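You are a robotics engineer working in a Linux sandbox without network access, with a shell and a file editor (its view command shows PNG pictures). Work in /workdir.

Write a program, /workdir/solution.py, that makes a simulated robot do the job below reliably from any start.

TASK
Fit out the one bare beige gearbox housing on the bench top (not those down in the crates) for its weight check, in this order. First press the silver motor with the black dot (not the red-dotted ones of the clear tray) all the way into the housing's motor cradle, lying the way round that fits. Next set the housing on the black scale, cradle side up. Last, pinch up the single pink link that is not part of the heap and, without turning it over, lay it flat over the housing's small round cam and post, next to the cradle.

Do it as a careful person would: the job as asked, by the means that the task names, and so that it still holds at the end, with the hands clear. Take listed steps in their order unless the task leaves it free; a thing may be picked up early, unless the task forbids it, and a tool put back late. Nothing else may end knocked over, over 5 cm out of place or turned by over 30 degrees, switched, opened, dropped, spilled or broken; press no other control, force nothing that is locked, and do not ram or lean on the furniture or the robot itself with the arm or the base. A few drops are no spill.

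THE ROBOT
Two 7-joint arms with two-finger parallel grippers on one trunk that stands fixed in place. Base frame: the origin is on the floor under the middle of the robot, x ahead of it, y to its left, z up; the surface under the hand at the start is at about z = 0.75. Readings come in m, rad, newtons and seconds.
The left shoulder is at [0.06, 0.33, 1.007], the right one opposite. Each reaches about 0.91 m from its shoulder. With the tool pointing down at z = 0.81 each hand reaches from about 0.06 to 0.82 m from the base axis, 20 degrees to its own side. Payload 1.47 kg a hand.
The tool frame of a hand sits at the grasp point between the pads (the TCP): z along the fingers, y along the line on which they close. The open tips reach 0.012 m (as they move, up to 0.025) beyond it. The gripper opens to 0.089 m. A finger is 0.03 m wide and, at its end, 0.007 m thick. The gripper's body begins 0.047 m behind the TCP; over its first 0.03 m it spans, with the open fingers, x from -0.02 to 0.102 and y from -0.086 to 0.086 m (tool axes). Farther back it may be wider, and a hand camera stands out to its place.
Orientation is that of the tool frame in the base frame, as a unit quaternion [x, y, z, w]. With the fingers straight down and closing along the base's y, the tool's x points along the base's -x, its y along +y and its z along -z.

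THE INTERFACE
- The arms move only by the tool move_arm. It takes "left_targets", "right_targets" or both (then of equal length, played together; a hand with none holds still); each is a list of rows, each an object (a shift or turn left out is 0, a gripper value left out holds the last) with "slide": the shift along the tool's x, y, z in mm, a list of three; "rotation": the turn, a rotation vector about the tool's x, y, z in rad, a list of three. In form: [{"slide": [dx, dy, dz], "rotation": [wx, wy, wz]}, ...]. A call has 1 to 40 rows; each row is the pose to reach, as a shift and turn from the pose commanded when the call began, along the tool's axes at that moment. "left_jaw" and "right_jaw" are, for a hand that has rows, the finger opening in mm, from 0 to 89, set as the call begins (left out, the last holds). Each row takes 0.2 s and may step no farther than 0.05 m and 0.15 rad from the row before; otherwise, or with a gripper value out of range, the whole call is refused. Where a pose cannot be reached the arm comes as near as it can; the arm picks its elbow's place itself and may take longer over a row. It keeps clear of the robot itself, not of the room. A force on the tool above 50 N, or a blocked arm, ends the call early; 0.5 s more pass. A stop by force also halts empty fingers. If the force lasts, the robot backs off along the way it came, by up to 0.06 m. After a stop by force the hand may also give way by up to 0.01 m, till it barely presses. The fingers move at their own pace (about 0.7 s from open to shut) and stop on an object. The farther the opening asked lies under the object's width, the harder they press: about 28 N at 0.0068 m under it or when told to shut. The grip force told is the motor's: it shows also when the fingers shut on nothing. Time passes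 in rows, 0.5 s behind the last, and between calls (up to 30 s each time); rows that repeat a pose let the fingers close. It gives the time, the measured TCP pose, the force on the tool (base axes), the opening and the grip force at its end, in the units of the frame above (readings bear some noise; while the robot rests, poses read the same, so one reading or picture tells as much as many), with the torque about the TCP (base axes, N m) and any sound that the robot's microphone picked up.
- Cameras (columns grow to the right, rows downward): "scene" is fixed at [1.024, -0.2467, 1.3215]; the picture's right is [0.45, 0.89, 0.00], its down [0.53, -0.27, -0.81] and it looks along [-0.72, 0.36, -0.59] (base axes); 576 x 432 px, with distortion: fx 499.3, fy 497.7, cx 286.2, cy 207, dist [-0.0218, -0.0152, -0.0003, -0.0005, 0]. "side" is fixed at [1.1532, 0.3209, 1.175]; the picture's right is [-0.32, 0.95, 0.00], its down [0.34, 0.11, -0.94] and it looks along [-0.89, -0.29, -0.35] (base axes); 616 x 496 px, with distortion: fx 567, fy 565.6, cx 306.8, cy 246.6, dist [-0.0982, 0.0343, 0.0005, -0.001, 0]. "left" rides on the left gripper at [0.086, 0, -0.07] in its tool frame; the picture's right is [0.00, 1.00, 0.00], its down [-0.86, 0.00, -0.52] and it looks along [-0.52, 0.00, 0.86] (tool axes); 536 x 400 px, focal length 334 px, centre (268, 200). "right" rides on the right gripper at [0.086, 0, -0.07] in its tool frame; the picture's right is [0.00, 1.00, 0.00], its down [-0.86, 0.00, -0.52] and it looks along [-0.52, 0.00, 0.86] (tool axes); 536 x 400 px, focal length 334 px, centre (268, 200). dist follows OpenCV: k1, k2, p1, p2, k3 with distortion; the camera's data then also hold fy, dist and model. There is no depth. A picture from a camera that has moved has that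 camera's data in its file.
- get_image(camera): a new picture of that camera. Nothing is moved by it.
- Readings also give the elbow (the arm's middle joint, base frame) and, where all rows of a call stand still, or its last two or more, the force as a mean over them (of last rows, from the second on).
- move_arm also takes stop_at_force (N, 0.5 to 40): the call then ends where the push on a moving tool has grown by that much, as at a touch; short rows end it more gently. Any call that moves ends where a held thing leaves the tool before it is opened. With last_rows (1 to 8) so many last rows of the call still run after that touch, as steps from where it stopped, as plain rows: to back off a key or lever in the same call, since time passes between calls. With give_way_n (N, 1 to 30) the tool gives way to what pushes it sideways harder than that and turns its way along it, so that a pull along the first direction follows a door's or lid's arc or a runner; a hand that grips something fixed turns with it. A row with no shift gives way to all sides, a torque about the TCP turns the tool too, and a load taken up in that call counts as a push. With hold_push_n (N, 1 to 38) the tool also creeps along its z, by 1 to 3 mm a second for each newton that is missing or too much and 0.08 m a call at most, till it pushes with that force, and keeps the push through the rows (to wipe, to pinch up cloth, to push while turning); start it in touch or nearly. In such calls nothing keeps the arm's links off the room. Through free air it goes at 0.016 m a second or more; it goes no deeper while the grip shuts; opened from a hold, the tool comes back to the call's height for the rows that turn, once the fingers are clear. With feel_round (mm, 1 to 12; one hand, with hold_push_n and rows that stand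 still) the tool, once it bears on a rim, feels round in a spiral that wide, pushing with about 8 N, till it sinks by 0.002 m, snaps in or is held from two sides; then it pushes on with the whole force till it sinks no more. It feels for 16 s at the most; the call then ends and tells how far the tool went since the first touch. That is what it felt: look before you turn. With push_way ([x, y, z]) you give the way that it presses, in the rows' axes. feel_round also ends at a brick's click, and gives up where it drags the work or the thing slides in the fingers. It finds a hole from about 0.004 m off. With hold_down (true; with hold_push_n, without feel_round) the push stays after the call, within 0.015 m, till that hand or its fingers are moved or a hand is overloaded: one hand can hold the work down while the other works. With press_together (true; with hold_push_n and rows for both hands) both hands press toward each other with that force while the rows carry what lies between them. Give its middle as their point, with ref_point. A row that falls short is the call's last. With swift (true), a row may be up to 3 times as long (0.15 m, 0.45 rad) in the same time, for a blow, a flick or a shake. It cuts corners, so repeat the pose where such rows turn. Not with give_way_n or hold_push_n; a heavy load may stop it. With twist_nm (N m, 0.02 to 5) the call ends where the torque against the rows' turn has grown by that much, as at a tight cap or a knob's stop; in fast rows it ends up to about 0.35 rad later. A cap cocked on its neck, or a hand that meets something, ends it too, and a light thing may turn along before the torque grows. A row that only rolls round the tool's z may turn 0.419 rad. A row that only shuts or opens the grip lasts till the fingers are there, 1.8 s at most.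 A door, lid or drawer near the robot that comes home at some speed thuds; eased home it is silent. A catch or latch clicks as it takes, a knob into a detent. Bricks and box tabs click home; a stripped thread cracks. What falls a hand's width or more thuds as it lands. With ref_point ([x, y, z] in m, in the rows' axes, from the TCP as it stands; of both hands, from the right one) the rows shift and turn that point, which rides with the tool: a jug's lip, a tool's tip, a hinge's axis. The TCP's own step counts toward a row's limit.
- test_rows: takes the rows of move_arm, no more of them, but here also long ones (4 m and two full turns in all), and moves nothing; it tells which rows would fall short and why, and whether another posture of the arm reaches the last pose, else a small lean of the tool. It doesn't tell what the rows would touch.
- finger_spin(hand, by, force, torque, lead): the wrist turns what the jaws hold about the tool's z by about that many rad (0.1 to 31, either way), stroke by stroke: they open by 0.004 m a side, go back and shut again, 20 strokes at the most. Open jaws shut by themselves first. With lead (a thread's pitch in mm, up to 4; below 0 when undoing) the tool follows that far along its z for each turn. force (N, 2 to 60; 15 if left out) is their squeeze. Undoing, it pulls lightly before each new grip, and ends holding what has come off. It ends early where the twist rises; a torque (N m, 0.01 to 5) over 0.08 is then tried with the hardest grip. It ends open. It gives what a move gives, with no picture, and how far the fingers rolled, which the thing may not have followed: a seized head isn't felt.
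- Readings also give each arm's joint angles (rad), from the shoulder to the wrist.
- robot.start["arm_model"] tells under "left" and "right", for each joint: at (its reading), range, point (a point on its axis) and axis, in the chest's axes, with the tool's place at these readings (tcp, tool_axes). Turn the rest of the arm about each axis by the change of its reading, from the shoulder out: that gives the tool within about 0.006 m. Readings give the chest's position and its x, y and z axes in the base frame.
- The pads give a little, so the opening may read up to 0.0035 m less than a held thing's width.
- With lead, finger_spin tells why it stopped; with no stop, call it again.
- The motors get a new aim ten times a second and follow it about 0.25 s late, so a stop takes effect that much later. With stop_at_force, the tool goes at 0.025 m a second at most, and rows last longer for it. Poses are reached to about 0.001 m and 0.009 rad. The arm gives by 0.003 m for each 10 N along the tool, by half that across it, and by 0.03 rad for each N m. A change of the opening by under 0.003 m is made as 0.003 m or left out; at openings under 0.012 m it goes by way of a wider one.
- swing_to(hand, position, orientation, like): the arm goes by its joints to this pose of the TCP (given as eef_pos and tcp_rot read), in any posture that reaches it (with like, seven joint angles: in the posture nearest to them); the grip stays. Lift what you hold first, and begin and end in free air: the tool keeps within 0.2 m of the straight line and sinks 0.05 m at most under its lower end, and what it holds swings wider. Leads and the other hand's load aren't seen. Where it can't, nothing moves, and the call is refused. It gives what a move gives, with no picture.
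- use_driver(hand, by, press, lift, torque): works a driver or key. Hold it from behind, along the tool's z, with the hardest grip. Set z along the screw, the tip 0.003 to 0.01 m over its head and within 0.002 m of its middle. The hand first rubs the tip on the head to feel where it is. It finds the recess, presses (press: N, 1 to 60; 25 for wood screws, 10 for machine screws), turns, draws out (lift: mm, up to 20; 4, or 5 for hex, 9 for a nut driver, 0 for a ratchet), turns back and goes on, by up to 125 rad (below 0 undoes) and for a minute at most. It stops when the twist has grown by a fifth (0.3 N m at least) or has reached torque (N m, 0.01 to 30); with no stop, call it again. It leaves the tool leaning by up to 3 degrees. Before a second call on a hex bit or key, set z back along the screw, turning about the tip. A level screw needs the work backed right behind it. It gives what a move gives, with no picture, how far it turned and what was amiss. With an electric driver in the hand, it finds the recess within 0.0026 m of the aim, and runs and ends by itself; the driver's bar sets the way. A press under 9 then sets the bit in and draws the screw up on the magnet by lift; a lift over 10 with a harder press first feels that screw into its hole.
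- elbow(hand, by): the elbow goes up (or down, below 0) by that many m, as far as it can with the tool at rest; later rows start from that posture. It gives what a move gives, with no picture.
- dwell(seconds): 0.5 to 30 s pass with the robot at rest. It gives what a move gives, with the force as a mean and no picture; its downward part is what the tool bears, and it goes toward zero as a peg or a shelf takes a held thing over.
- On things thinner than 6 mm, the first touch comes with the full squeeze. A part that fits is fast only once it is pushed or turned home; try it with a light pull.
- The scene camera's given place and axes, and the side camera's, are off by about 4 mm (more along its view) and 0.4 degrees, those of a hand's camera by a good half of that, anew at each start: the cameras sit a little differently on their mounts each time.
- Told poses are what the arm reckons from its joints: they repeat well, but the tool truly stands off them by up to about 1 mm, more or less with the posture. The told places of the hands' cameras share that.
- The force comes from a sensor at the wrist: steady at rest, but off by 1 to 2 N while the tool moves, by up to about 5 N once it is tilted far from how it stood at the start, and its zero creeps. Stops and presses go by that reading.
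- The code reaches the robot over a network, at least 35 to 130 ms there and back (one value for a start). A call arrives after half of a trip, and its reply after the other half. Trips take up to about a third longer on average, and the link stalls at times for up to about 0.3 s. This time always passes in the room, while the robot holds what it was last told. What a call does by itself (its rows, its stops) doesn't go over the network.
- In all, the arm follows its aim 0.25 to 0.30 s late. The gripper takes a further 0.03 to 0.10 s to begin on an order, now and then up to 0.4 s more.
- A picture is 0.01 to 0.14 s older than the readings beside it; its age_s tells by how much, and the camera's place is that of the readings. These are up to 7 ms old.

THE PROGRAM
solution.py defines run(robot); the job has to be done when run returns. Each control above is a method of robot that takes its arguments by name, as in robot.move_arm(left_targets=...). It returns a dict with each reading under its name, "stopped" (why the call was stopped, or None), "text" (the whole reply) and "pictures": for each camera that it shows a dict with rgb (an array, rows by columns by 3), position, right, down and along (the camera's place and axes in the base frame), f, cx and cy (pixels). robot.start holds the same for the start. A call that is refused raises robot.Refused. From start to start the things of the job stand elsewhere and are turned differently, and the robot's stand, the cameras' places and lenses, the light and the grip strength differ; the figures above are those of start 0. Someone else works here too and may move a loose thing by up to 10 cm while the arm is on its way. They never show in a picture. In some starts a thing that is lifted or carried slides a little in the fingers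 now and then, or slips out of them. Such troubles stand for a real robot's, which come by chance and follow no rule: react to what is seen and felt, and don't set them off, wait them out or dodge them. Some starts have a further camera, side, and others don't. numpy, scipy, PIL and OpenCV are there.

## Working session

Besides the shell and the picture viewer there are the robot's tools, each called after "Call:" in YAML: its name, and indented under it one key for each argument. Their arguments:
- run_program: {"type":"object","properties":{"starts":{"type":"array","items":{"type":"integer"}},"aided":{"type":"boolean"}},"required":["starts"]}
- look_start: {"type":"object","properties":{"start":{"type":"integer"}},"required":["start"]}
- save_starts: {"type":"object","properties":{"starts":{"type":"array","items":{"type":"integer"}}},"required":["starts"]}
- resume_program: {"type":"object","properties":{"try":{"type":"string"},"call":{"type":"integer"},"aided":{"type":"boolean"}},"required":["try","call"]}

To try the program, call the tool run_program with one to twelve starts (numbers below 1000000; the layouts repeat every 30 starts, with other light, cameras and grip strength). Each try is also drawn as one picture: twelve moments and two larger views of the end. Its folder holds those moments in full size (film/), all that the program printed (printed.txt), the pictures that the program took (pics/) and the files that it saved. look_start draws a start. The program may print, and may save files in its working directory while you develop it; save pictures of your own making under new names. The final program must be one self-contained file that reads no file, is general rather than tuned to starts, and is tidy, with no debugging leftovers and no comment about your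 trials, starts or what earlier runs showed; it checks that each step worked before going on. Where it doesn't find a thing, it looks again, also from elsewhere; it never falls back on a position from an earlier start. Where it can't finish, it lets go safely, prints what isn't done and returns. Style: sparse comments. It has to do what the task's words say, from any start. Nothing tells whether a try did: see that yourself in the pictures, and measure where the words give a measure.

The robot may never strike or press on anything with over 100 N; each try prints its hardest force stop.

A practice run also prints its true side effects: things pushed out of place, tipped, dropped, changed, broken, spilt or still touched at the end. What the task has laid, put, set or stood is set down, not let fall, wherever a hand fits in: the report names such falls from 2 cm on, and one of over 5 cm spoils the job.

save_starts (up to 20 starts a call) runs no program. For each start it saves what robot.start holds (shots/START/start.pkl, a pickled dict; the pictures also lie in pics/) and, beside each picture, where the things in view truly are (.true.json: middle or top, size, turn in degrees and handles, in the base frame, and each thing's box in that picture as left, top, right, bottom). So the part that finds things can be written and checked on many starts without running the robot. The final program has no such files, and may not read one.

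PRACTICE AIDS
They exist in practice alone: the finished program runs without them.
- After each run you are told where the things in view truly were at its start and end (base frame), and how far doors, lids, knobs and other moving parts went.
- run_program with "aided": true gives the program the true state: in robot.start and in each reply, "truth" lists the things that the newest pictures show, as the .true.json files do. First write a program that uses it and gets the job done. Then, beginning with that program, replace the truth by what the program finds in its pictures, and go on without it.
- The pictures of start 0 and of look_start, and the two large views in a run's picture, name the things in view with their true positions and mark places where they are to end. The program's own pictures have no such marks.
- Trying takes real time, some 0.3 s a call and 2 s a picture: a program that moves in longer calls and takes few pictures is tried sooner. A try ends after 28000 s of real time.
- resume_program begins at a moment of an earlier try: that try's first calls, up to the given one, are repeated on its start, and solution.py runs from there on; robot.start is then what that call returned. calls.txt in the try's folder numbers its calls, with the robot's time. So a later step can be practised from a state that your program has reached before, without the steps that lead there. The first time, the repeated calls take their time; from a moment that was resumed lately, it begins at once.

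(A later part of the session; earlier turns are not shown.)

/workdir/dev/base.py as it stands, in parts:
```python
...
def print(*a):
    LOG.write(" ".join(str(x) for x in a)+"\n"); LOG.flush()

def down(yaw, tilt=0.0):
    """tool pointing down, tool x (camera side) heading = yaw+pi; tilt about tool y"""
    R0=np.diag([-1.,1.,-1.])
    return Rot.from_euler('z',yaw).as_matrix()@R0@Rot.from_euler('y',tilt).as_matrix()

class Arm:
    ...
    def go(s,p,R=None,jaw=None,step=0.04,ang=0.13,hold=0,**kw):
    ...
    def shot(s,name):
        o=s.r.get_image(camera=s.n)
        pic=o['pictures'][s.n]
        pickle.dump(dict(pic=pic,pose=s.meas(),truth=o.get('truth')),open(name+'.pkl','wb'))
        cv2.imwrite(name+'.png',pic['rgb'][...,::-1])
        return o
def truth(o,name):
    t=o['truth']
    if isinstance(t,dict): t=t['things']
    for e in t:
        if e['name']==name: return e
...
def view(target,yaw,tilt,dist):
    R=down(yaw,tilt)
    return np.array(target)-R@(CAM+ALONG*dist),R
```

View /workdir/dev/a.png

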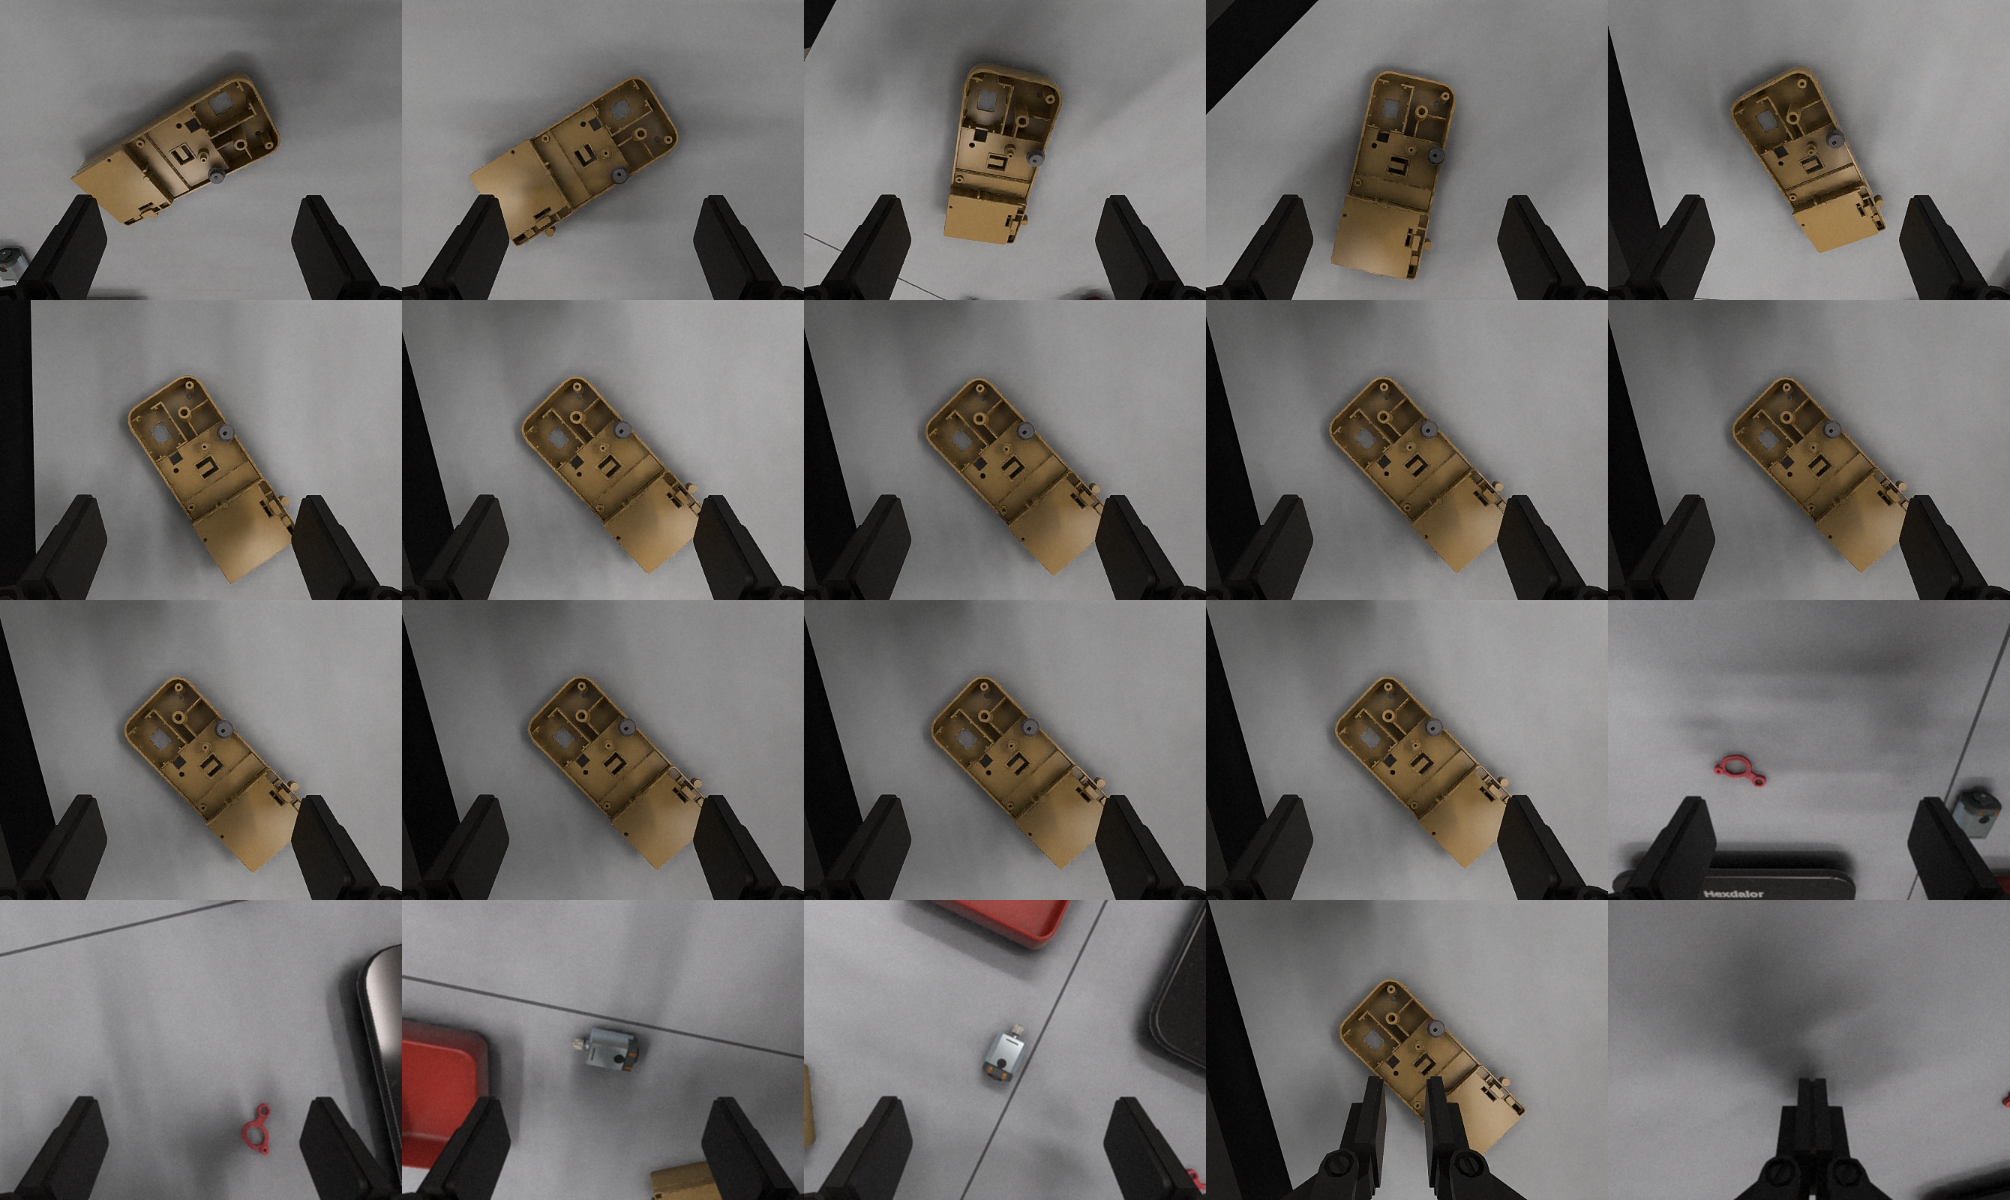

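```bash
cd /workdir; python3 - <<'E'
import pickle
for s in range(0,30,2):
    st=pickle.load(open(f'shots/{s}/start.pkl','rb'))
    print(s,st['left_joint angles'],st['right_joint angles'],st['chest position'],st['pictures']['left']['f'],st['pictures']['left']['rgb'].shape,st['pictures']['right']['f'], [k for k in st['pictures']['left'] if k in('dist','fy')])
E
cat dev/base.py > solution.py; cat >> solution.py <<'E'

def run(robot):
    H=truth(robot.start,'bare housing'); M=truth(robot.start,'black-dotted motor'); K=truth(robot.start,'crank link')
    L=Arm(robot,'left'); Rr=Arm(robot,'right')
    h=np.array(H['centre']); hy=np.radians(H['yaw'])
    Rr.go([0.35,-0.35,1.0])
    L.go(*view(h,0,0,0.15)); o=L.shot('pre'); H=truth(o,'bare housing')
    h=np.array(H['centre']); hy=np.radians(H['yaw'])
    ay=np.array([-np.sin(hy),np.cos(hy),0])
    c=h+0.015*ay
    i=0
    for k in range(7):
        yaw=k*-0.85
        for tilt,d in [(0,0.15),(0.54,0.155)]:
            o=L.go(*view(c,yaw,tilt,d)); L.shot('h%d'%i); i+=1
            print(o['left_joint angles'],o['left_elbow'])
    L.go(L.p+[0,0,0.05],down(yaw))
    k=np.array(K['centre']); m=np.array(M['centre'])
    L.go(*view(k,yaw,0,0.135)); o=L.shot('pre'); k=np.array(truth(o,'crank link')['centre'])
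    i=0
    for j in range(5,-1,-1):
        yaw=-j*0.9-0.7
        for tilt,d in [(0,0.13)]+([(0.54,0.15)] if j%2 else []):
            o=L.go(*view(k,yaw,tilt,d)); L.shot('k%d'%i); i+=1
    i=0
    for j in range(6):
        yaw=-j*0.9-0.6
        for tilt,d in [(0,0.14)]+([(0.54,0.155)] if j%2 else []):
            L.go(*view(m,yaw,tilt,d)); o=L.shot('m%d'%i); i+=1
    L.go([0.33,0.38,0.88],down(-3))
    for a in (89,60,40,20,15,0):
        L.go([0.33,0.38,0.82],jaw=a,hold=5); L.shot('fl%d'%a)
    p=L.p.copy()
    for d in [(1,0,0),(1.3,0,0),(1.5,0,0),(1.5,0.3,0),(1.2,0.3,0),(1.2,0.3,-3),(1.2,0.3,-6),(1.2,0.3,-9),(1.2,0.3,-9),(1.0,0.1,-9),(0.8,-0.1,-9),(0.6,-0.3,-9),(0.6,-0.3,-12),(0.6,-0.3,-15)]:
        o=L.go(p+np.array(d)/1000,hold=1)
        print('FINE',d,np.round((np.array(o['left_eef_pos'])-p)*1000-d,1),o['left_tcp_rot'])
E
```

```text
0 [-1.086, -0.707, 0.759, 2.262, 0.469, 1.449, 2.62] [0.403, 0.106, 0.244, 1.922, -0.028, 1.117, -2.482] [0.0001, 0.0001, 1.0071] 333.5 (400, 536, 3) 333.5 []
2 [1.428, -0.34, -1.094, 2.194, -0.335, 1.131, -2.637] [1.44, -0.421, -0.86, 2.08, -0.321, 1.356, -2.447] [-0.0003, 0.0, 1.0071] 333.5 (400, 536, 3) 333.5 []
4 [0.681, -0.305, -0.264, 2.147, -0.08, 1.29, -2.69] [1.026, -0.452, -0.454, 2.471, -0.213, 1.087, -2.421] [-0.0001, -0.0001, 1.007] 333.5 (400, 536, 3) 333.5 []
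6 [1.265, -0.316, -0.852, 2.039, -0.244, 1.321, -2.642] [0.738, -0.127, -0.227, 2.042, -0.031, 1.222, -2.62] [-0.0, 0.0001, 1.0071] 333.5 (400, 536, 3) 333.5 []
8 [1.192, -0.527, -0.972, 2.023, -0.433, 1.449, -2.796] [0.483, -0.054, 0.068, 1.857, 0.003, 1.339, -2.592] [0.0002, 0.0001, 1.007] 333.5 (400, 536, 3) 333.5 []
10 [-1.147, -0.403, 0.977, 2.176, 0.354, 1.223, 2.805] [-0.01, 0.209, 0.552, 1.866, -0.122, 1.1, -2.557] [0.0, 0.0002, 1.0068] 333.5 (400, 536, 3) 333.5 []
12 [0.682, -0.272, -0.255, 2.164, -0.073, 1.244, -2.683] [0.733, -0.134, -0.23, 2.079, -0.031, 1.194, -2.623] [0.0002, -0.0, 1.007] 333.5 (400, 536, 3) 333.5 []
14 [0.62, -0.218, -0.407, 2.175, -0.094, 1.171, -2.887] [0.494, 0.005, 0.094, 1.915, 0.0, 1.222, -2.555] [-0.0001, -0.0, 1.0072] 333.5 (400, 536, 3) 333.5 []
16 [0.688, -0.267, -0.251, 2.124, -0.068, 1.278, -2.676] [1.517, -0.641, -1.091, 2.1, -0.569, 1.403, -2.515] [0.0, 0.0001, 1.007] 333.5 (400, 536, 3) 333.5 []
18 [1.456, -0.588, -1.052, 2.119, -0.515, 1.368, -2.543] [1.45, -0.361, -0.869, 2.044, -0.281, 1.346, -2.461] [0.0002, -0.0002, 1.0068] 333.5 (400, 536, 3) 333.5 []
20 [0.67, -0.312, -0.265, 2.203, -0.084, 1.241, -2.695] [1.424, -0.424, -1.14, 2.169, -0.415, 1.189, -2.66] [-0.0001, 0.0001, 1.0069] 333.5 (400, 536, 3) 333.5 []
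22 [0.663, -0.363, -0.271, 2.138, -0.098, 1.354, -2.71] [1.443, -0.408, -0.864, 2.075, -0.316, 1.351, -2.449] [-0.0001, -0.0001, 1.0069] 333.5 (400, 536, 3) 333.5 []
24 [1.841, -0.565, -1.332, 2.051, -0.572, 1.29, -2.414] [1.415, -0.565, -0.845, 2.161, -0.419, 1.393, -2.41] [-0.0, -0.0001, 1.0071] 333.5 (400, 536, 3) 333.5 []
26 [1.073, -0.595, -0.616, 2.204, -0.333, 1.449, -2.557] [-0.461, 0.414, 0.834, 1.677, -0.328, 1.201, -2.69] [0.0, 0.0001, 1.0068] 333.5 (400, 536, 3) 333.5 []
28 [1.716, -0.59, -1.534, 1.92, -0.616, 1.3, -2.766] [0.372, 0.122, 0.291, 1.902, -0.04, 1.122, -2.466] [-0.0002, -0.0001, 1.0068] 333.5 (400, 536, 3) 333.5 []
```

Call:
run_program:
  starts: [0,13,21]
  aided: true

```text
start 0: the program ran to its end; ended at 102 s after 97 calls; force stops 0; side effects: none; picture: runs/006_start0/film.png
truly, at the start (base frame, m): bare housing middle [0.428, 0.337, 0.761], turned 81.0 degrees; parts scale pan top [0.577, -0.07, 0.768], turned 90.0 degrees; crank link middle [0.36, 0.056, 0.752], turned -154.0 degrees; cam and post top [0.415, 0.354, 0.765], turned 81.0 degrees; black-dotted motor middle [0.443, 0.08, 0.757], turned 90.0 degrees; parts scale middle [0.595, -0.07, 0.759], turned 90.0 degrees; reject dish middle [0.54, 0.135, 0.762], turned 90.0 degrees; parts scale tare button middle [0.681, -0.015, 0.769], slid to -0.0 (shut 0.0, open 0.002); marker pen middle [0.61, 0.13, 0.759], turned 102.0 degrees; rubber stamp middle [0.65, -0.22, 0.789], turned -180.0 degrees; toy motor middle [0.727, 0.106, 0.772], turned 91.0 degrees; piece counter middle [0.75, 0.015, 0.759], turned 90.0 degrees; toy motor middle [0.726, 0.131, 0.772], turned 92.0 degrees; count key middle [0.768, 0.006, 0.768], slid to -0.0 (shut 0.0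, open 0.002); zero key middle [0.768, 0.03, 0.768], slid to -0.0 (shut 0.0, open 0.002); toy motor middle [0.725, 0.156, 0.772], turned 91.0 degrees
truly, at the end (base frame, m): bare housing middle [0.492, 0.279, 0.761], turned 78.0 degrees; parts scale pan top [0.577, -0.07, 0.768], turned 90.0 degrees; crank link middle [0.36, 0.056, 0.752], turned -154.0 degrees; cam and post top [0.48, 0.297, 0.765], turned 78.0 degrees; black-dotted motor middle [0.443, 0.08, 0.757], turned 90.0 degrees; reject dish middle [0.54, 0.135, 0.762], turned 90.0 degrees; ink pad middle [0.575, -0.325, 0.758], turned 90.0 degrees; marker pen middle [0.61, 0.13, 0.759], turned 102.0 degrees; motor cover middle [0.682, 0.55, 0.756], turned 165.0 degrees; rubber stamp middle [0.65, -0.22, 0.789], turned -180.0 degrees; screw tray middle [0.615, 0.675, 0.758], turned 93.0 degrees; toy motor middle [0.725, 0.181, 0.772], turned 92.0 degrees; parts scale middle [0.595, -0.07, 0.759], turned 90.0 degrees; motor tester plug middle [0.75, -0.4, 0.802], turned 90.0 degrees
truly, parts that move: parts scale tare button slides from 0 (shut) to 2 (open) mm: -0 at the start, -0 to -0 on the way, -0 at the end; count key slides from 0 (shut) to 2 (open) mm: -0 at the start, -0 to -0 on the way, -0 at the end; zero key slides from 0 (shut) to 2 (open) mm: -0 at the start, -0 to -0 on the way, -0 at the end

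start 13: the program ran to its end; ended at 92 s after 97 calls; force stops 0; side effects: none; picture: runs/006_start13/film.png
truly, at the start (base frame, m): bare housing middle [0.391, 0.18, 0.761], turned -59.0 degrees; parts scale pan top [0.577, -0.07, 0.768], turned 90.0 degrees; crank link middle [0.333, 0.028, 0.752], turned 97.0 degrees; cam and post top [0.412, 0.176, 0.765], turned -59.0 degrees; parts scale middle [0.595, -0.07, 0.759], turned 90.0 degrees; reject dish middle [0.54, 0.135, 0.762], turned 90.0 degrees; rubber stamp middle [0.65, -0.22, 0.789], turned -180.0 degrees; black-dotted motor middle [0.443, 0.08, 0.757], turned 90.0 degrees; marker pen middle [0.61, 0.13, 0.759], turned 102.0 degrees; ink pad middle [0.575, -0.325, 0.758], turned 90.0 degrees; parts scale tare button middle [0.681, -0.015, 0.769], slid to -0.0 (shut 0.0, open 0.002); toy motor middle [0.725, 0.182, 0.772], turned 92.0 degrees; toy motor middle [0.725, 0.156, 0.772], turned 91.0 degrees; toy motor middle [0.726, 0.132, 0.772], turned 93.0 degrees; toy motor middle [0.727, 0.107, 0.772], turned 92.0 degrees; toy motor middle [0.767, 0.208, 0.772], turned 91.0 degrees
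truly, at the end (base frame, m): bare housing middle [0.391, 0.18, 0.761], turned -59.0 degrees; parts scale pan top [0.577, -0.07, 0.768], turned 90.0 degrees; crank link middle [0.333, 0.028, 0.752], turned 97.0 degrees; cam and post top [0.412, 0.176, 0.765], turned -59.0 degrees; black-dotted motor middle [0.443, 0.08, 0.757], turned 90.0 degrees; reject dish middle [0.54, 0.135, 0.762], turned 90.0 degrees; ink pad middle [0.575, -0.325, 0.758], turned 90.0 degrees; marker pen middle [0.61, 0.13, 0.759], turned 102.0 degrees; motor cover middle [0.682, 0.551, 0.756], turned 165.0 degrees; rubber stamp middle [0.65, -0.22, 0.789], turned -180.0 degrees; toy motor middle [0.725, 0.182, 0.772], turned 92.0 degrees; parts scale middle [0.595, -0.07, 0.759], turned 90.0 degrees; motor tester plug middle [0.75, -0.4, 0.802], turned 90.0 degrees
truly, parts that move: parts scale tare button slides from 0 (shut) to 2 (open) mm: -0 at the start, -0 to -0 on the way, -0 at the end; zero key slides from 0 (shut) to 2 (open) mm: -0 at the start, -0 to -0 on the way, -0 at the end; count key slides from 0 (shut) to 2 (open) mm: -0 at the start, -0 to -0 on the way, -0 at the end

start 21: the program ran to its end; ended at 93 s after 97 calls; force stops 0; side effects: none; picture: runs/006_start21/film.png
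truly, at the start (base frame, m): bare housing middle [0.427, 0.103, 0.761], turned 70.0 degrees; parts scale pan top [0.627, -0.12, 0.768], turned 90.0 degrees; crank link middle [0.414, -0.025, 0.752], turned -150.0 degrees; cam and post top [0.417, 0.122, 0.765], turned 70.0 degrees; reject dish middle [0.59, 0.085, 0.762], turned 90.0 degrees; marker pen middle [0.66, 0.08, 0.759], turned 102.0 degrees; black-dotted motor middle [0.493, 0.03, 0.757], turned 90.0 degrees; toy motor middle [0.775, 0.132, 0.772], turned 92.0 degrees; toy motor middle [0.775, 0.107, 0.772], turned 91.0 degrees; toy motor middle [0.776, 0.082, 0.772], turned 93.0 degrees; toy motor middle [0.817, 0.158, 0.772], turned 91.0 degrees; toy motor middle [0.777, 0.057, 0.772], turned 92.0 degrees; toy motor middle [0.818, 0.133, 0.772], turned 92.0 degrees; toy motor middle [0.818, 0.108, 0.772], turned 91.0 degrees; toy motor middle [0.819, 0.083, 0.772], turned 93.0 degrees; parts scale middle [0.645, -0.12, 0.759], turned 90.0 degrees
truly, at the end (base frame, m): bare housing middle [0.427, 0.103, 0.761], turned 70.0 degrees; parts scale pan top [0.627, -0.12, 0.768], turned 90.0 degrees; crank link middle [0.414, -0.025, 0.752], turned -150.0 degrees; cam and post top [0.417, 0.122, 0.765], turned 70.0 degrees; ink pad middle [0.625, -0.375, 0.758], turned 90.0 degrees; black-dotted motor middle [0.493, 0.03, 0.757], turned 90.0 degrees; reject dish middle [0.59, 0.085, 0.762], turned 90.0 degrees; rubber stamp middle [0.7, -0.27, 0.789], turned -180.0 degrees; parts scale middle [0.645, -0.12, 0.759], turned 90.0 degrees; marker pen middle [0.66, 0.08, 0.759], turned 102.0 degrees
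truly, parts that move: parts scale tare button slides from 0 (shut) to 2 (open) mm: -0 at the start, -0 to -0 on the way, -0 at the end; zero key slides from 0 (shut) to 2 (open) mm: -0 at the start, -0 to -0 on the way, -0 at the end; count key slides from 0 (shut) to 2 (open) mm: -0 at the start, -0 to -0 on the way, -0 at the end
```

```bash
cd /workdir; grep FINE runs/006_start0/log.txt; grep FINE runs/006_start13/log.txt; for s in 0 13 21; do grep -E "^(left|right) go" runs/006_start$s/log.txt | awk '{for(i=1;i<=NF;i++) if($i=="err" && $(i+1)>0.002) printf "%d:%s/%s ",NR,$(i+1),$(i+2)}'; echo; done; python3 - <<'E'
import pickle,glob
for d in ['006_start0','006_start13','006_start21']:
    print([ [t['centre'][:2]+[t['yaw']] for t in pickle.load(open(f'runs/{d}/h{i}.pkl','rb'))['truth'] if t['name']=='bare housing'] for i in (0,1,2,13)])
E
```

```text
FINE (1, 0, 0) [0.  0.  0.3] [0.997, 0.071, -0.001, 0.0]
FINE (1.3, 0, 0) [-0.4  0.   0.3] [0.997, 0.071, -0.001, 0.0]
FINE (1.5, 0, 0) [-0.6  0.   0.3] [0.997, 0.071, -0.001, 0.0]
FINE (1.5, 0.3, 0) [0.  0.5 0.4] [0.997, 0.071, -0.001, 0.0]
FINE (1.2, 0.3, 0) [0.2 0.5 0.4] [0.997, 0.071, -0.001, 0.0]
FINE (1.2, 0.3, -3) [-0.   0.6  0.2] [0.997, 0.071, -0.001, 0.0]
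FINE (1.2, 0.3, -6) [-0.1  0.6 -0. ] [0.997, 0.071, -0.001, 0.0]
FINE (1.2, 0.3, -9) [-0.1  0.7  0.2] [0.997, 0.071, -0.001, 0.0]
FINE (1.2, 0.3, -9) [-0.   0.7  0.3] [0.997, 0.071, -0.001, 0.0]
FINE (1.0, 0.1, -9) [-0.3 -0.2  0.2] [0.997, 0.071, -0.001, 0.0]
FINE (0.8, -0.1, -9) [-0.1  0.1  0.3] [0.997, 0.071, -0.001, 0.0]
FINE (0.6, -0.3, -9) [0.1 0.3 0.3] [0.997, 0.071, -0.001, 0.0]
FINE (0.6, -0.3, -12) [-0.   0.5  0.1] [0.997, 0.071, -0.001, 0.0]
FINE (0.6, -0.3, -15) [-0.   0.5  0.1] [0.997, 0.071, -0.001, 0.0]
FINE (1, 0, 0) [-0.6  0.6 -1.5] [0.997, 0.072, -0.001, 0.002]
FINE (1.3, 0, 0) [-0.3  0.8 -1.4] [0.997, 0.072, -0.001, 0.002]
FINE (1.5, 0, 0) [-0.5  0.8 -1.4] [0.997, 0.072, -0.001, 0.002]
FINE (1.5, 0.3, 0) [-0.5  0.5 -1.4] [0.997, 0.072, -0.001, 0.002]
FINE (1.2, 0.3, 0) [-0.2  0.5 -1.4] [0.997, 0.072, -0.001, 0.002]
FINE (1.2, 0.3, -3) [ 0.1  0.5 -1.7] [0.997, 0.072, -0.001, 0.002]
FINE (1.2, 0.3, -6) [-0.7  0.6 -2.2] [0.997, 0.072, -0.001, 0.002]
FINE (1.2, 0.3, -9) [-0.7  0.6 -1.6] [0.997, 0.072, -0.001, 0.002]
FINE (1.2, 0.3, -9) [-0.7  0.7 -1.6] [0.997, 0.072, -0.001, 0.002]
FINE (1.0, 0.1, -9) [-0.5  0.9 -1.6] [0.997, 0.072, -0.001, 0.002]
FINE (0.8, -0.1, -9) [-0.4  0.2 -1.4] [0.997, 0.072, -0.001, 0.002]
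FINE (0.6, -0.3, -9) [-0.1  0.4 -1.4] [0.997, 0.072, -0.001, 0.002]
FINE (0.6, -0.3, -12) [-0.1  0.3 -1.3] [0.997, 0.072, -0.001, 0.002]
FINE (0.6, -0.3, -15) [-0.1  0.4 -1.5] [0.997, 0.072, -0.001, 0.002]

7:0.0135/0.4115 8:0.0249/0.4687 9:0.0196/1.2056 10:0.0396/1.2353 11:0.0250/2.0435 12:0.0514/2.0647 13:0.0269/2.8866 14:0.0555/2.9028 26:0.0098/0.2422 27:0.0185/0.8922 28:0.1202/0.8671 50:0.0024/0.0052 
7:0.0099/0.3182 8:0.0226/0.4076 9:0.0161/1.1074 10:0.0350/1.1401 11:0.0220/1.9458 12:0.0471/1.9657 13:0.0249/2.7895 14:0.0532/2.8025 26:0.0122/0.3348 27:0.0174/0.9062 28:0.1057/0.9425 30:0.0077/0.1585 
[[[0.492, 0.279, 78.0]], [[0.492, 0.279, 78.0]], [[0.492, 0.279, 78.0]], [[0.492, 0.279, 78.0]]]
[[[0.391, 0.18, -59.0]], [[0.391, 0.18, -59.0]], [[0.391, 0.18, -59.0]], [[0.391, 0.18, -59.0]]]
[[[0.427, 0.103, 70.0]], [[0.427, 0.103, 70.0]], [[0.427, 0.103, 70.0]], [[0.427, 0.103, 70.0]]]
```

```bash
cd /workdir; cat > dev/geo.py <<'E'
import numpy as np, cv2, pickle
from scipy.spatial.transform import Rotation as Rot
from scipy.optimize import least_squares
def load(run,name):
    d=pickle.load(open(f'/workdir/runs/{run}/{name}.pkl','rb'))
    p=d['pic']; d['Rc']=np.array([p['right'],p['down'],p['along']]).T; d['pc']=np.array(p['position'])
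    u,_,vt=np.linalg.svd(d['Rc']); d['Rc']=u@vt
    d['rgb']=p['rgb']; return d
def tr(d,name):
    for t in d['truth']:
        if t['name']==name: return t
def corr(d,e):
    "e: camera-frame offset (mm, mrad)"
    return d['pc']+d['Rc']@(np.asarray(e[:3])/1000), d['Rc']@Rot.from_rotvec(np.asarray(e[3:6])/1000).as_matrix()
def proj(P,pc,Rc,f=333.5,cx=267.5,cy=199.5):
    q=(P-pc)@Rc
    return np.stack([f*q[...,0]/q[...,2]+cx,f*q[...,1]/q[...,2]+cy],-1)
def world(Q,pose):
    "Q mm in object frame; pose x,y,z(m),yaw"
    c,s=np.cos(pose[3]),np.sin(pose[3])
    return Q@np.array([[c,s,0],[-s,c,0],[0,0,1]])/1000+np.asarray(pose[:3])
def ortho(rgb,pc,Rc,pose,z,xr,yr,k=10):
    xs=np.arange(xr[0],xr[1],1/k); ys=np.arange(yr[1],yr[0],-1/k)
    X,Y=np.meshgrid(xs,ys); Q=np.stack([X,Y,X*0+z],-1)
    uv=proj(world(Q,pose),pc,Rc).astype(np.float32)
    return cv2.remap(rgb,uv[...,0],uv[...,1],cv2.INTER_CUBIC)
def grid(im,xr,yr,k,step=5):
    im=np.ascontiguousarray(im); o=im.copy()
    for x in range(int(np.ceil(xr[0]/step))*step,int(xr[1]),step):
        u=int(round((x-xr[0])*k)); cv2.line(o,(u,0),(u,im.shape[0]),(0,255,255),1)
    for y in range(int(np.ceil(yr[0]/step))*step,int(yr[1]),step):
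        v=int(round((yr[1]-y)*k)); cv2.line(o,(0,v),(im.shape[1],v),(0,255,255),1)
    im=cv2.addWeighted(im,0.75,o,0.25,0)
    for x in range(int(np.ceil(xr[0]/step))*step,int(xr[1]),step):
        cv2.putText(im,str(x),(int((x-xr[0])*k)-8,12),0,0.4,(255,0,0),1)
    for y in range(int(np.ceil(yr[0]/step))*step,int(yr[1]),step):
        cv2.putText(im,str(y),(0,int((yr[1]-y)*k)+4),0,0.4,(255,0,0),1)
    return im
def save(n,im): cv2.imwrite('/workdir/dev/'+n+'.png',im[...,::-1])
E
cat > dev/t1.py <<'E'
from geo import *
ims=[]
for i in (1,7,9):
    d=load('006_start0','h%d'%i); t=tr(d,'bare housing'); pose=t['centre'][:2]+[0.75,np.radians(t['yaw'])]
    xr,yr=(-33,33),(-65,65)
    ims.append(grid(ortho(d['rgb'],d['pc'],d['Rc'],pose,13,xr,yr),xr,yr,10))
save('a',np.hstack(ims))
E
cd dev; python3 t1.py
```

```text
(no output)
```

View /workdir/dev/a.png

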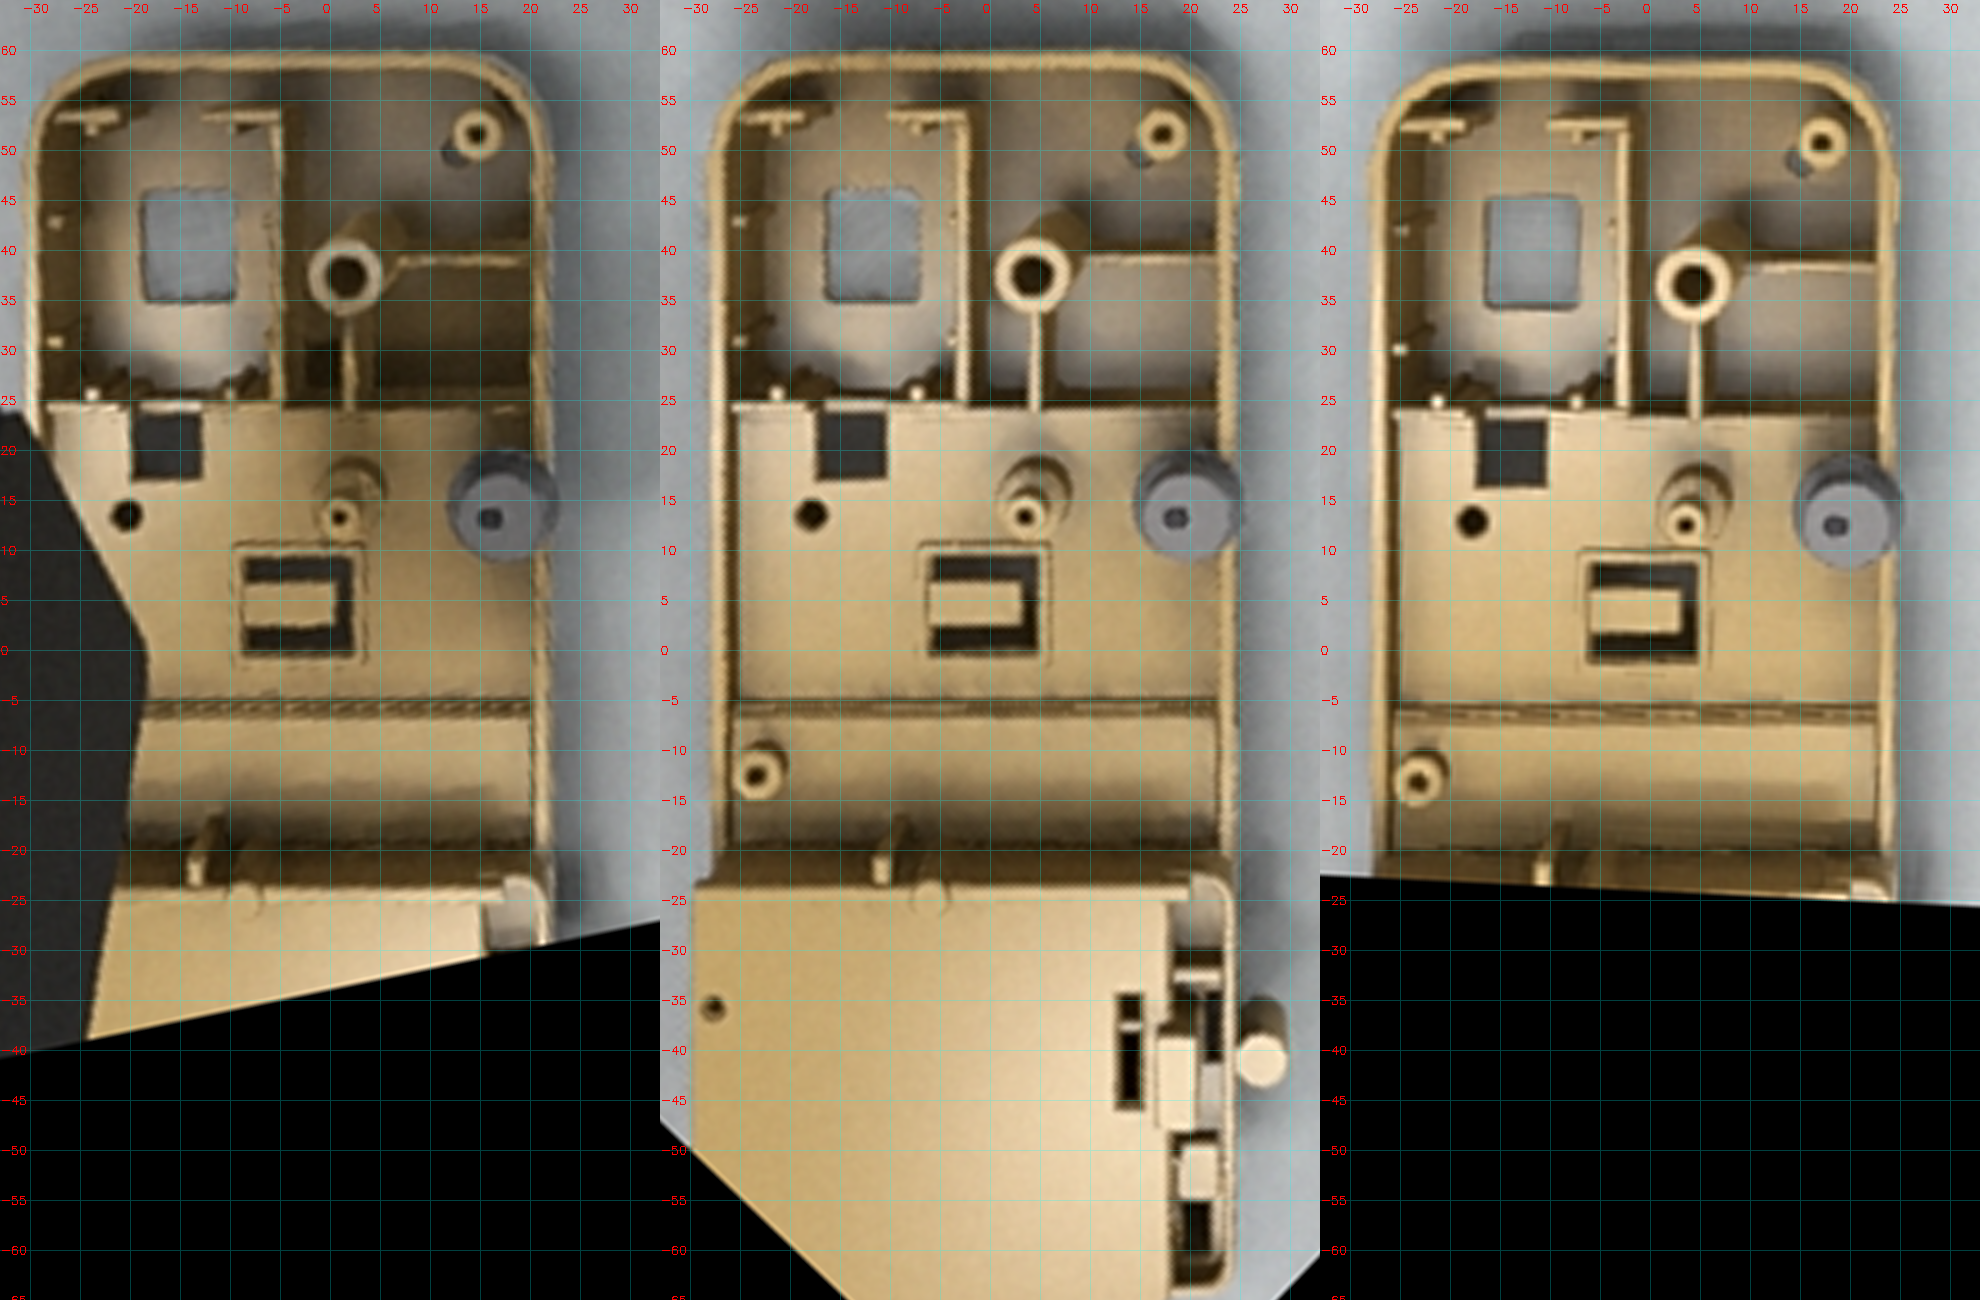

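```bash
cd /workdir/dev; cat > ba.py <<'E'
from geo import *
from scipy.ndimage import map_coordinates, gaussian_filter
runs={'006_start0':range(14),'006_start13':range(7),'006_start21':range(7),'005_start0':range(5),'003_start0':[0,1,2,3,6,7,8],'005_start2':range(7)}
ext={'006_start0':0,'005_start0':0,'003_start0':0,'006_start13':1,'006_start21':2,'005_start2':3}
F={'A':([4.5,39.3,18],2.0),'B':([17,51.5,13],1.1),'C':([4.5,15,18],0.9),'D':([18.5,15,18],1.1),'E':([-18,14,11],1.5),'F':([-23.5,-12,14],1.1),'G':([-26,-32,21],1.1)}
V=[]
RN=list(runs)
for r in runs:
    for i in runs[r]:
        d=load(r,'h%d'%i); d['run']=RN.index(r); d['e']=ext[r]; d['name']=(r,i); d['g']=gaussian_filter(d['rgb'].astype(float).mean(2),0.5); V.append(d)
poses=[]
for k in range(len(RN)):
    t=tr([v for v in V if v['run']==k][0],'bare housing'); poses.append(t['centre'][:2]+[0.75,np.radians(t['yaw'])])
poses=np.array(poses); poses0=poses.copy()
P=np.array([F[k][0] for k in F],float); rad=[F[k][1] for k in F]
E=np.zeros((4,6)); N=np.zeros((len(V),6))
def cam(j,E,N): return corr(V[j],E[V[j]['e']]+N[j])
def detect(j,i,win):
    v=V[j]; pc,Rc=cam(j,E,N)
    a=np.linspace(0,2*np.pi,24,endpoint=False); u=np.stack([np.cos(a),np.sin(a),0*a],-1)
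    best=np.zeros(3)
    for w,n in ((win,31),(win/12,13)):
        s=np.linspace(-w,w,n); X,Y=np.meshgrid(s,s); C=P[i]+best+np.stack([X.ravel(),Y.ravel(),0*X.ravel()],-1)
        def samp(r):
            uv=proj(world(C[:,None]+u*r,poses[v['run']]),pc,Rc)
            return np.log(map_coordinates(v['g'],[uv[...,1],uv[...,0]],order=3 if n==13 else 1,cval=1).clip(1)+15)
        df=samp(rad[i]+0.4)-samp(rad[i]-0.4)
        sc=df.mean(1)-0.5*df.std(1); b=sc.argmax(); best=C[b]-P[i]
    return proj(world(P[i]+best,poses[v['run']]),pc,Rc),sc[b]
for it,win in enumerate((4,2.5,1.2,0.7)):
    obs=[]
    for j in range(len(V)):
        for i in range(len(P)):
            uv,sc=detect(j,i,win)
            if sc>0.13 and 5<uv[0]<530 and 5<uv[1]<395: obs.append((j,i,*uv))
    obs=np.array(obs); J=obs[:,0].astype(int); I=obs[:,1].astype(int)
    def unpack(x):
        a=np.cumsum([P.size,E.size,N.size])
        po=poses0+x[a[2]:].reshape(-1,4)/1000
        return x[:a[0]].reshape(-1,3),x[a[0]:a[1]].reshape(-1,6),x[a[1]:a[2]].reshape(-1,6),po
    def res(x):
        p,e,n,po=unpack(x); r=np.zeros((len(obs),2))
        for j in range(len(V)):
            m=J==j; r[m]=proj(world(p[I[m]],po[V[j]['run']]),*cam(j,e,n))-obs[m,2:]
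        r=r/0.2; nr=np.linalg.norm(r,axis=1,keepdims=True); r=r*np.sqrt(4*np.log1p(nr**2/4))/(nr+1e-9)
        return np.r_[r.ravel(),(e/[2.5,2.5,2.5,4,4,4]).ravel(),(n/[.25,.25,.25,1,1,1]).ravel(),((po-poses0)*1000/[.6,.6,.5,6]).ravel()]
    x=np.r_[P.ravel(),E.ravel(),N.ravel(),((poses-poses0)*1000).ravel()]
    s=least_squares(res,x,max_nfev=12); P,E,N,poses=unpack(s.x)
    print(it,len(obs),np.median(np.abs(s.fun[:2*len(obs)]))*0.2)
np.set_printoptions(precision=2,suppress=True)
print(dict(zip(F,P.round(2).tolist())));print(E);print(N.std(0));print((poses-poses0)*1000)
pickle.dump([dict(name=v['name'],rgb=v['rgb'],cam=cam(j,E,N),pose=poses[v['run']]) for j,v in enumerate(V)],open('ba.pkl','wb'))
E
time python3 ba.py
```

```text
0 316 0.07184021988226433
1 315 0.06672766149958884
2 312 0.06364637504983102
3 312 0.06416260195707849
{'A': [3.67, 38.92, 18.74], 'B': [15.63, 51.99, 13.72], 'C': [2.75, 15.46, 17.26], 'D': [17.27, 15.5, 17.51], 'E': [-20.23, 12.86, 8.73], 'F': [-24.18, -11.16, 13.87], 'G': [-26.62, -30.68, 18.81]}
[[ 1.13  0.88  1.24  2.01  0.09  2.27]
 [-0.56 -2.07  0.25  4.48 -0.13  0.02]
 [-0.75 -0.6   1.35  0.13 -2.41 -0.  ]
 [ 1.16 -0.76 -0.53 -0.96 -3.26 -4.2 ]]
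[0.11 0.14 0.13 0.32 0.27 0.36]
[[ 0.57  0.24  0.23 -3.34]
 [ 0.16  0.04 -0.16  2.03]
 [-0.49  0.48 -0.   -1.19]
 [ 0.41 -0.42  0.08  4.64]
 [ 0.35 -0.47  0.2   4.63]
 [-0.26  0.57 -0.35 -6.77]]
real	0m28.859s
user	0m32.909s
sys	0m0.118s
```

```bash
cd /workdir/dev; cat > t2.py <<'E'
from geo import *
V=pickle.load(open('ba.pkl','rb'))
ims=[]
xr,yr=(-32,32),(-63,63)
for z in (8.7,13.2,18.8):
    A=np.array([ortho(v['rgb'],*v['cam'],v['pose'],z,xr,yr) for v in V if v['name'][0] in('006_start0','003_start0','006_start21','006_start13')]).astype(float)
    w=(A.max(-1)>45)[...,None]*1.0+1e-3
    ims.append(grid(((A*w).sum(0)/w.sum(0)*1.3).clip(0,255).astype(np.uint8),xr,yr,10))
save('a',np.hstack(ims))
E
python3 t2.py
```

```text
(no output)
```

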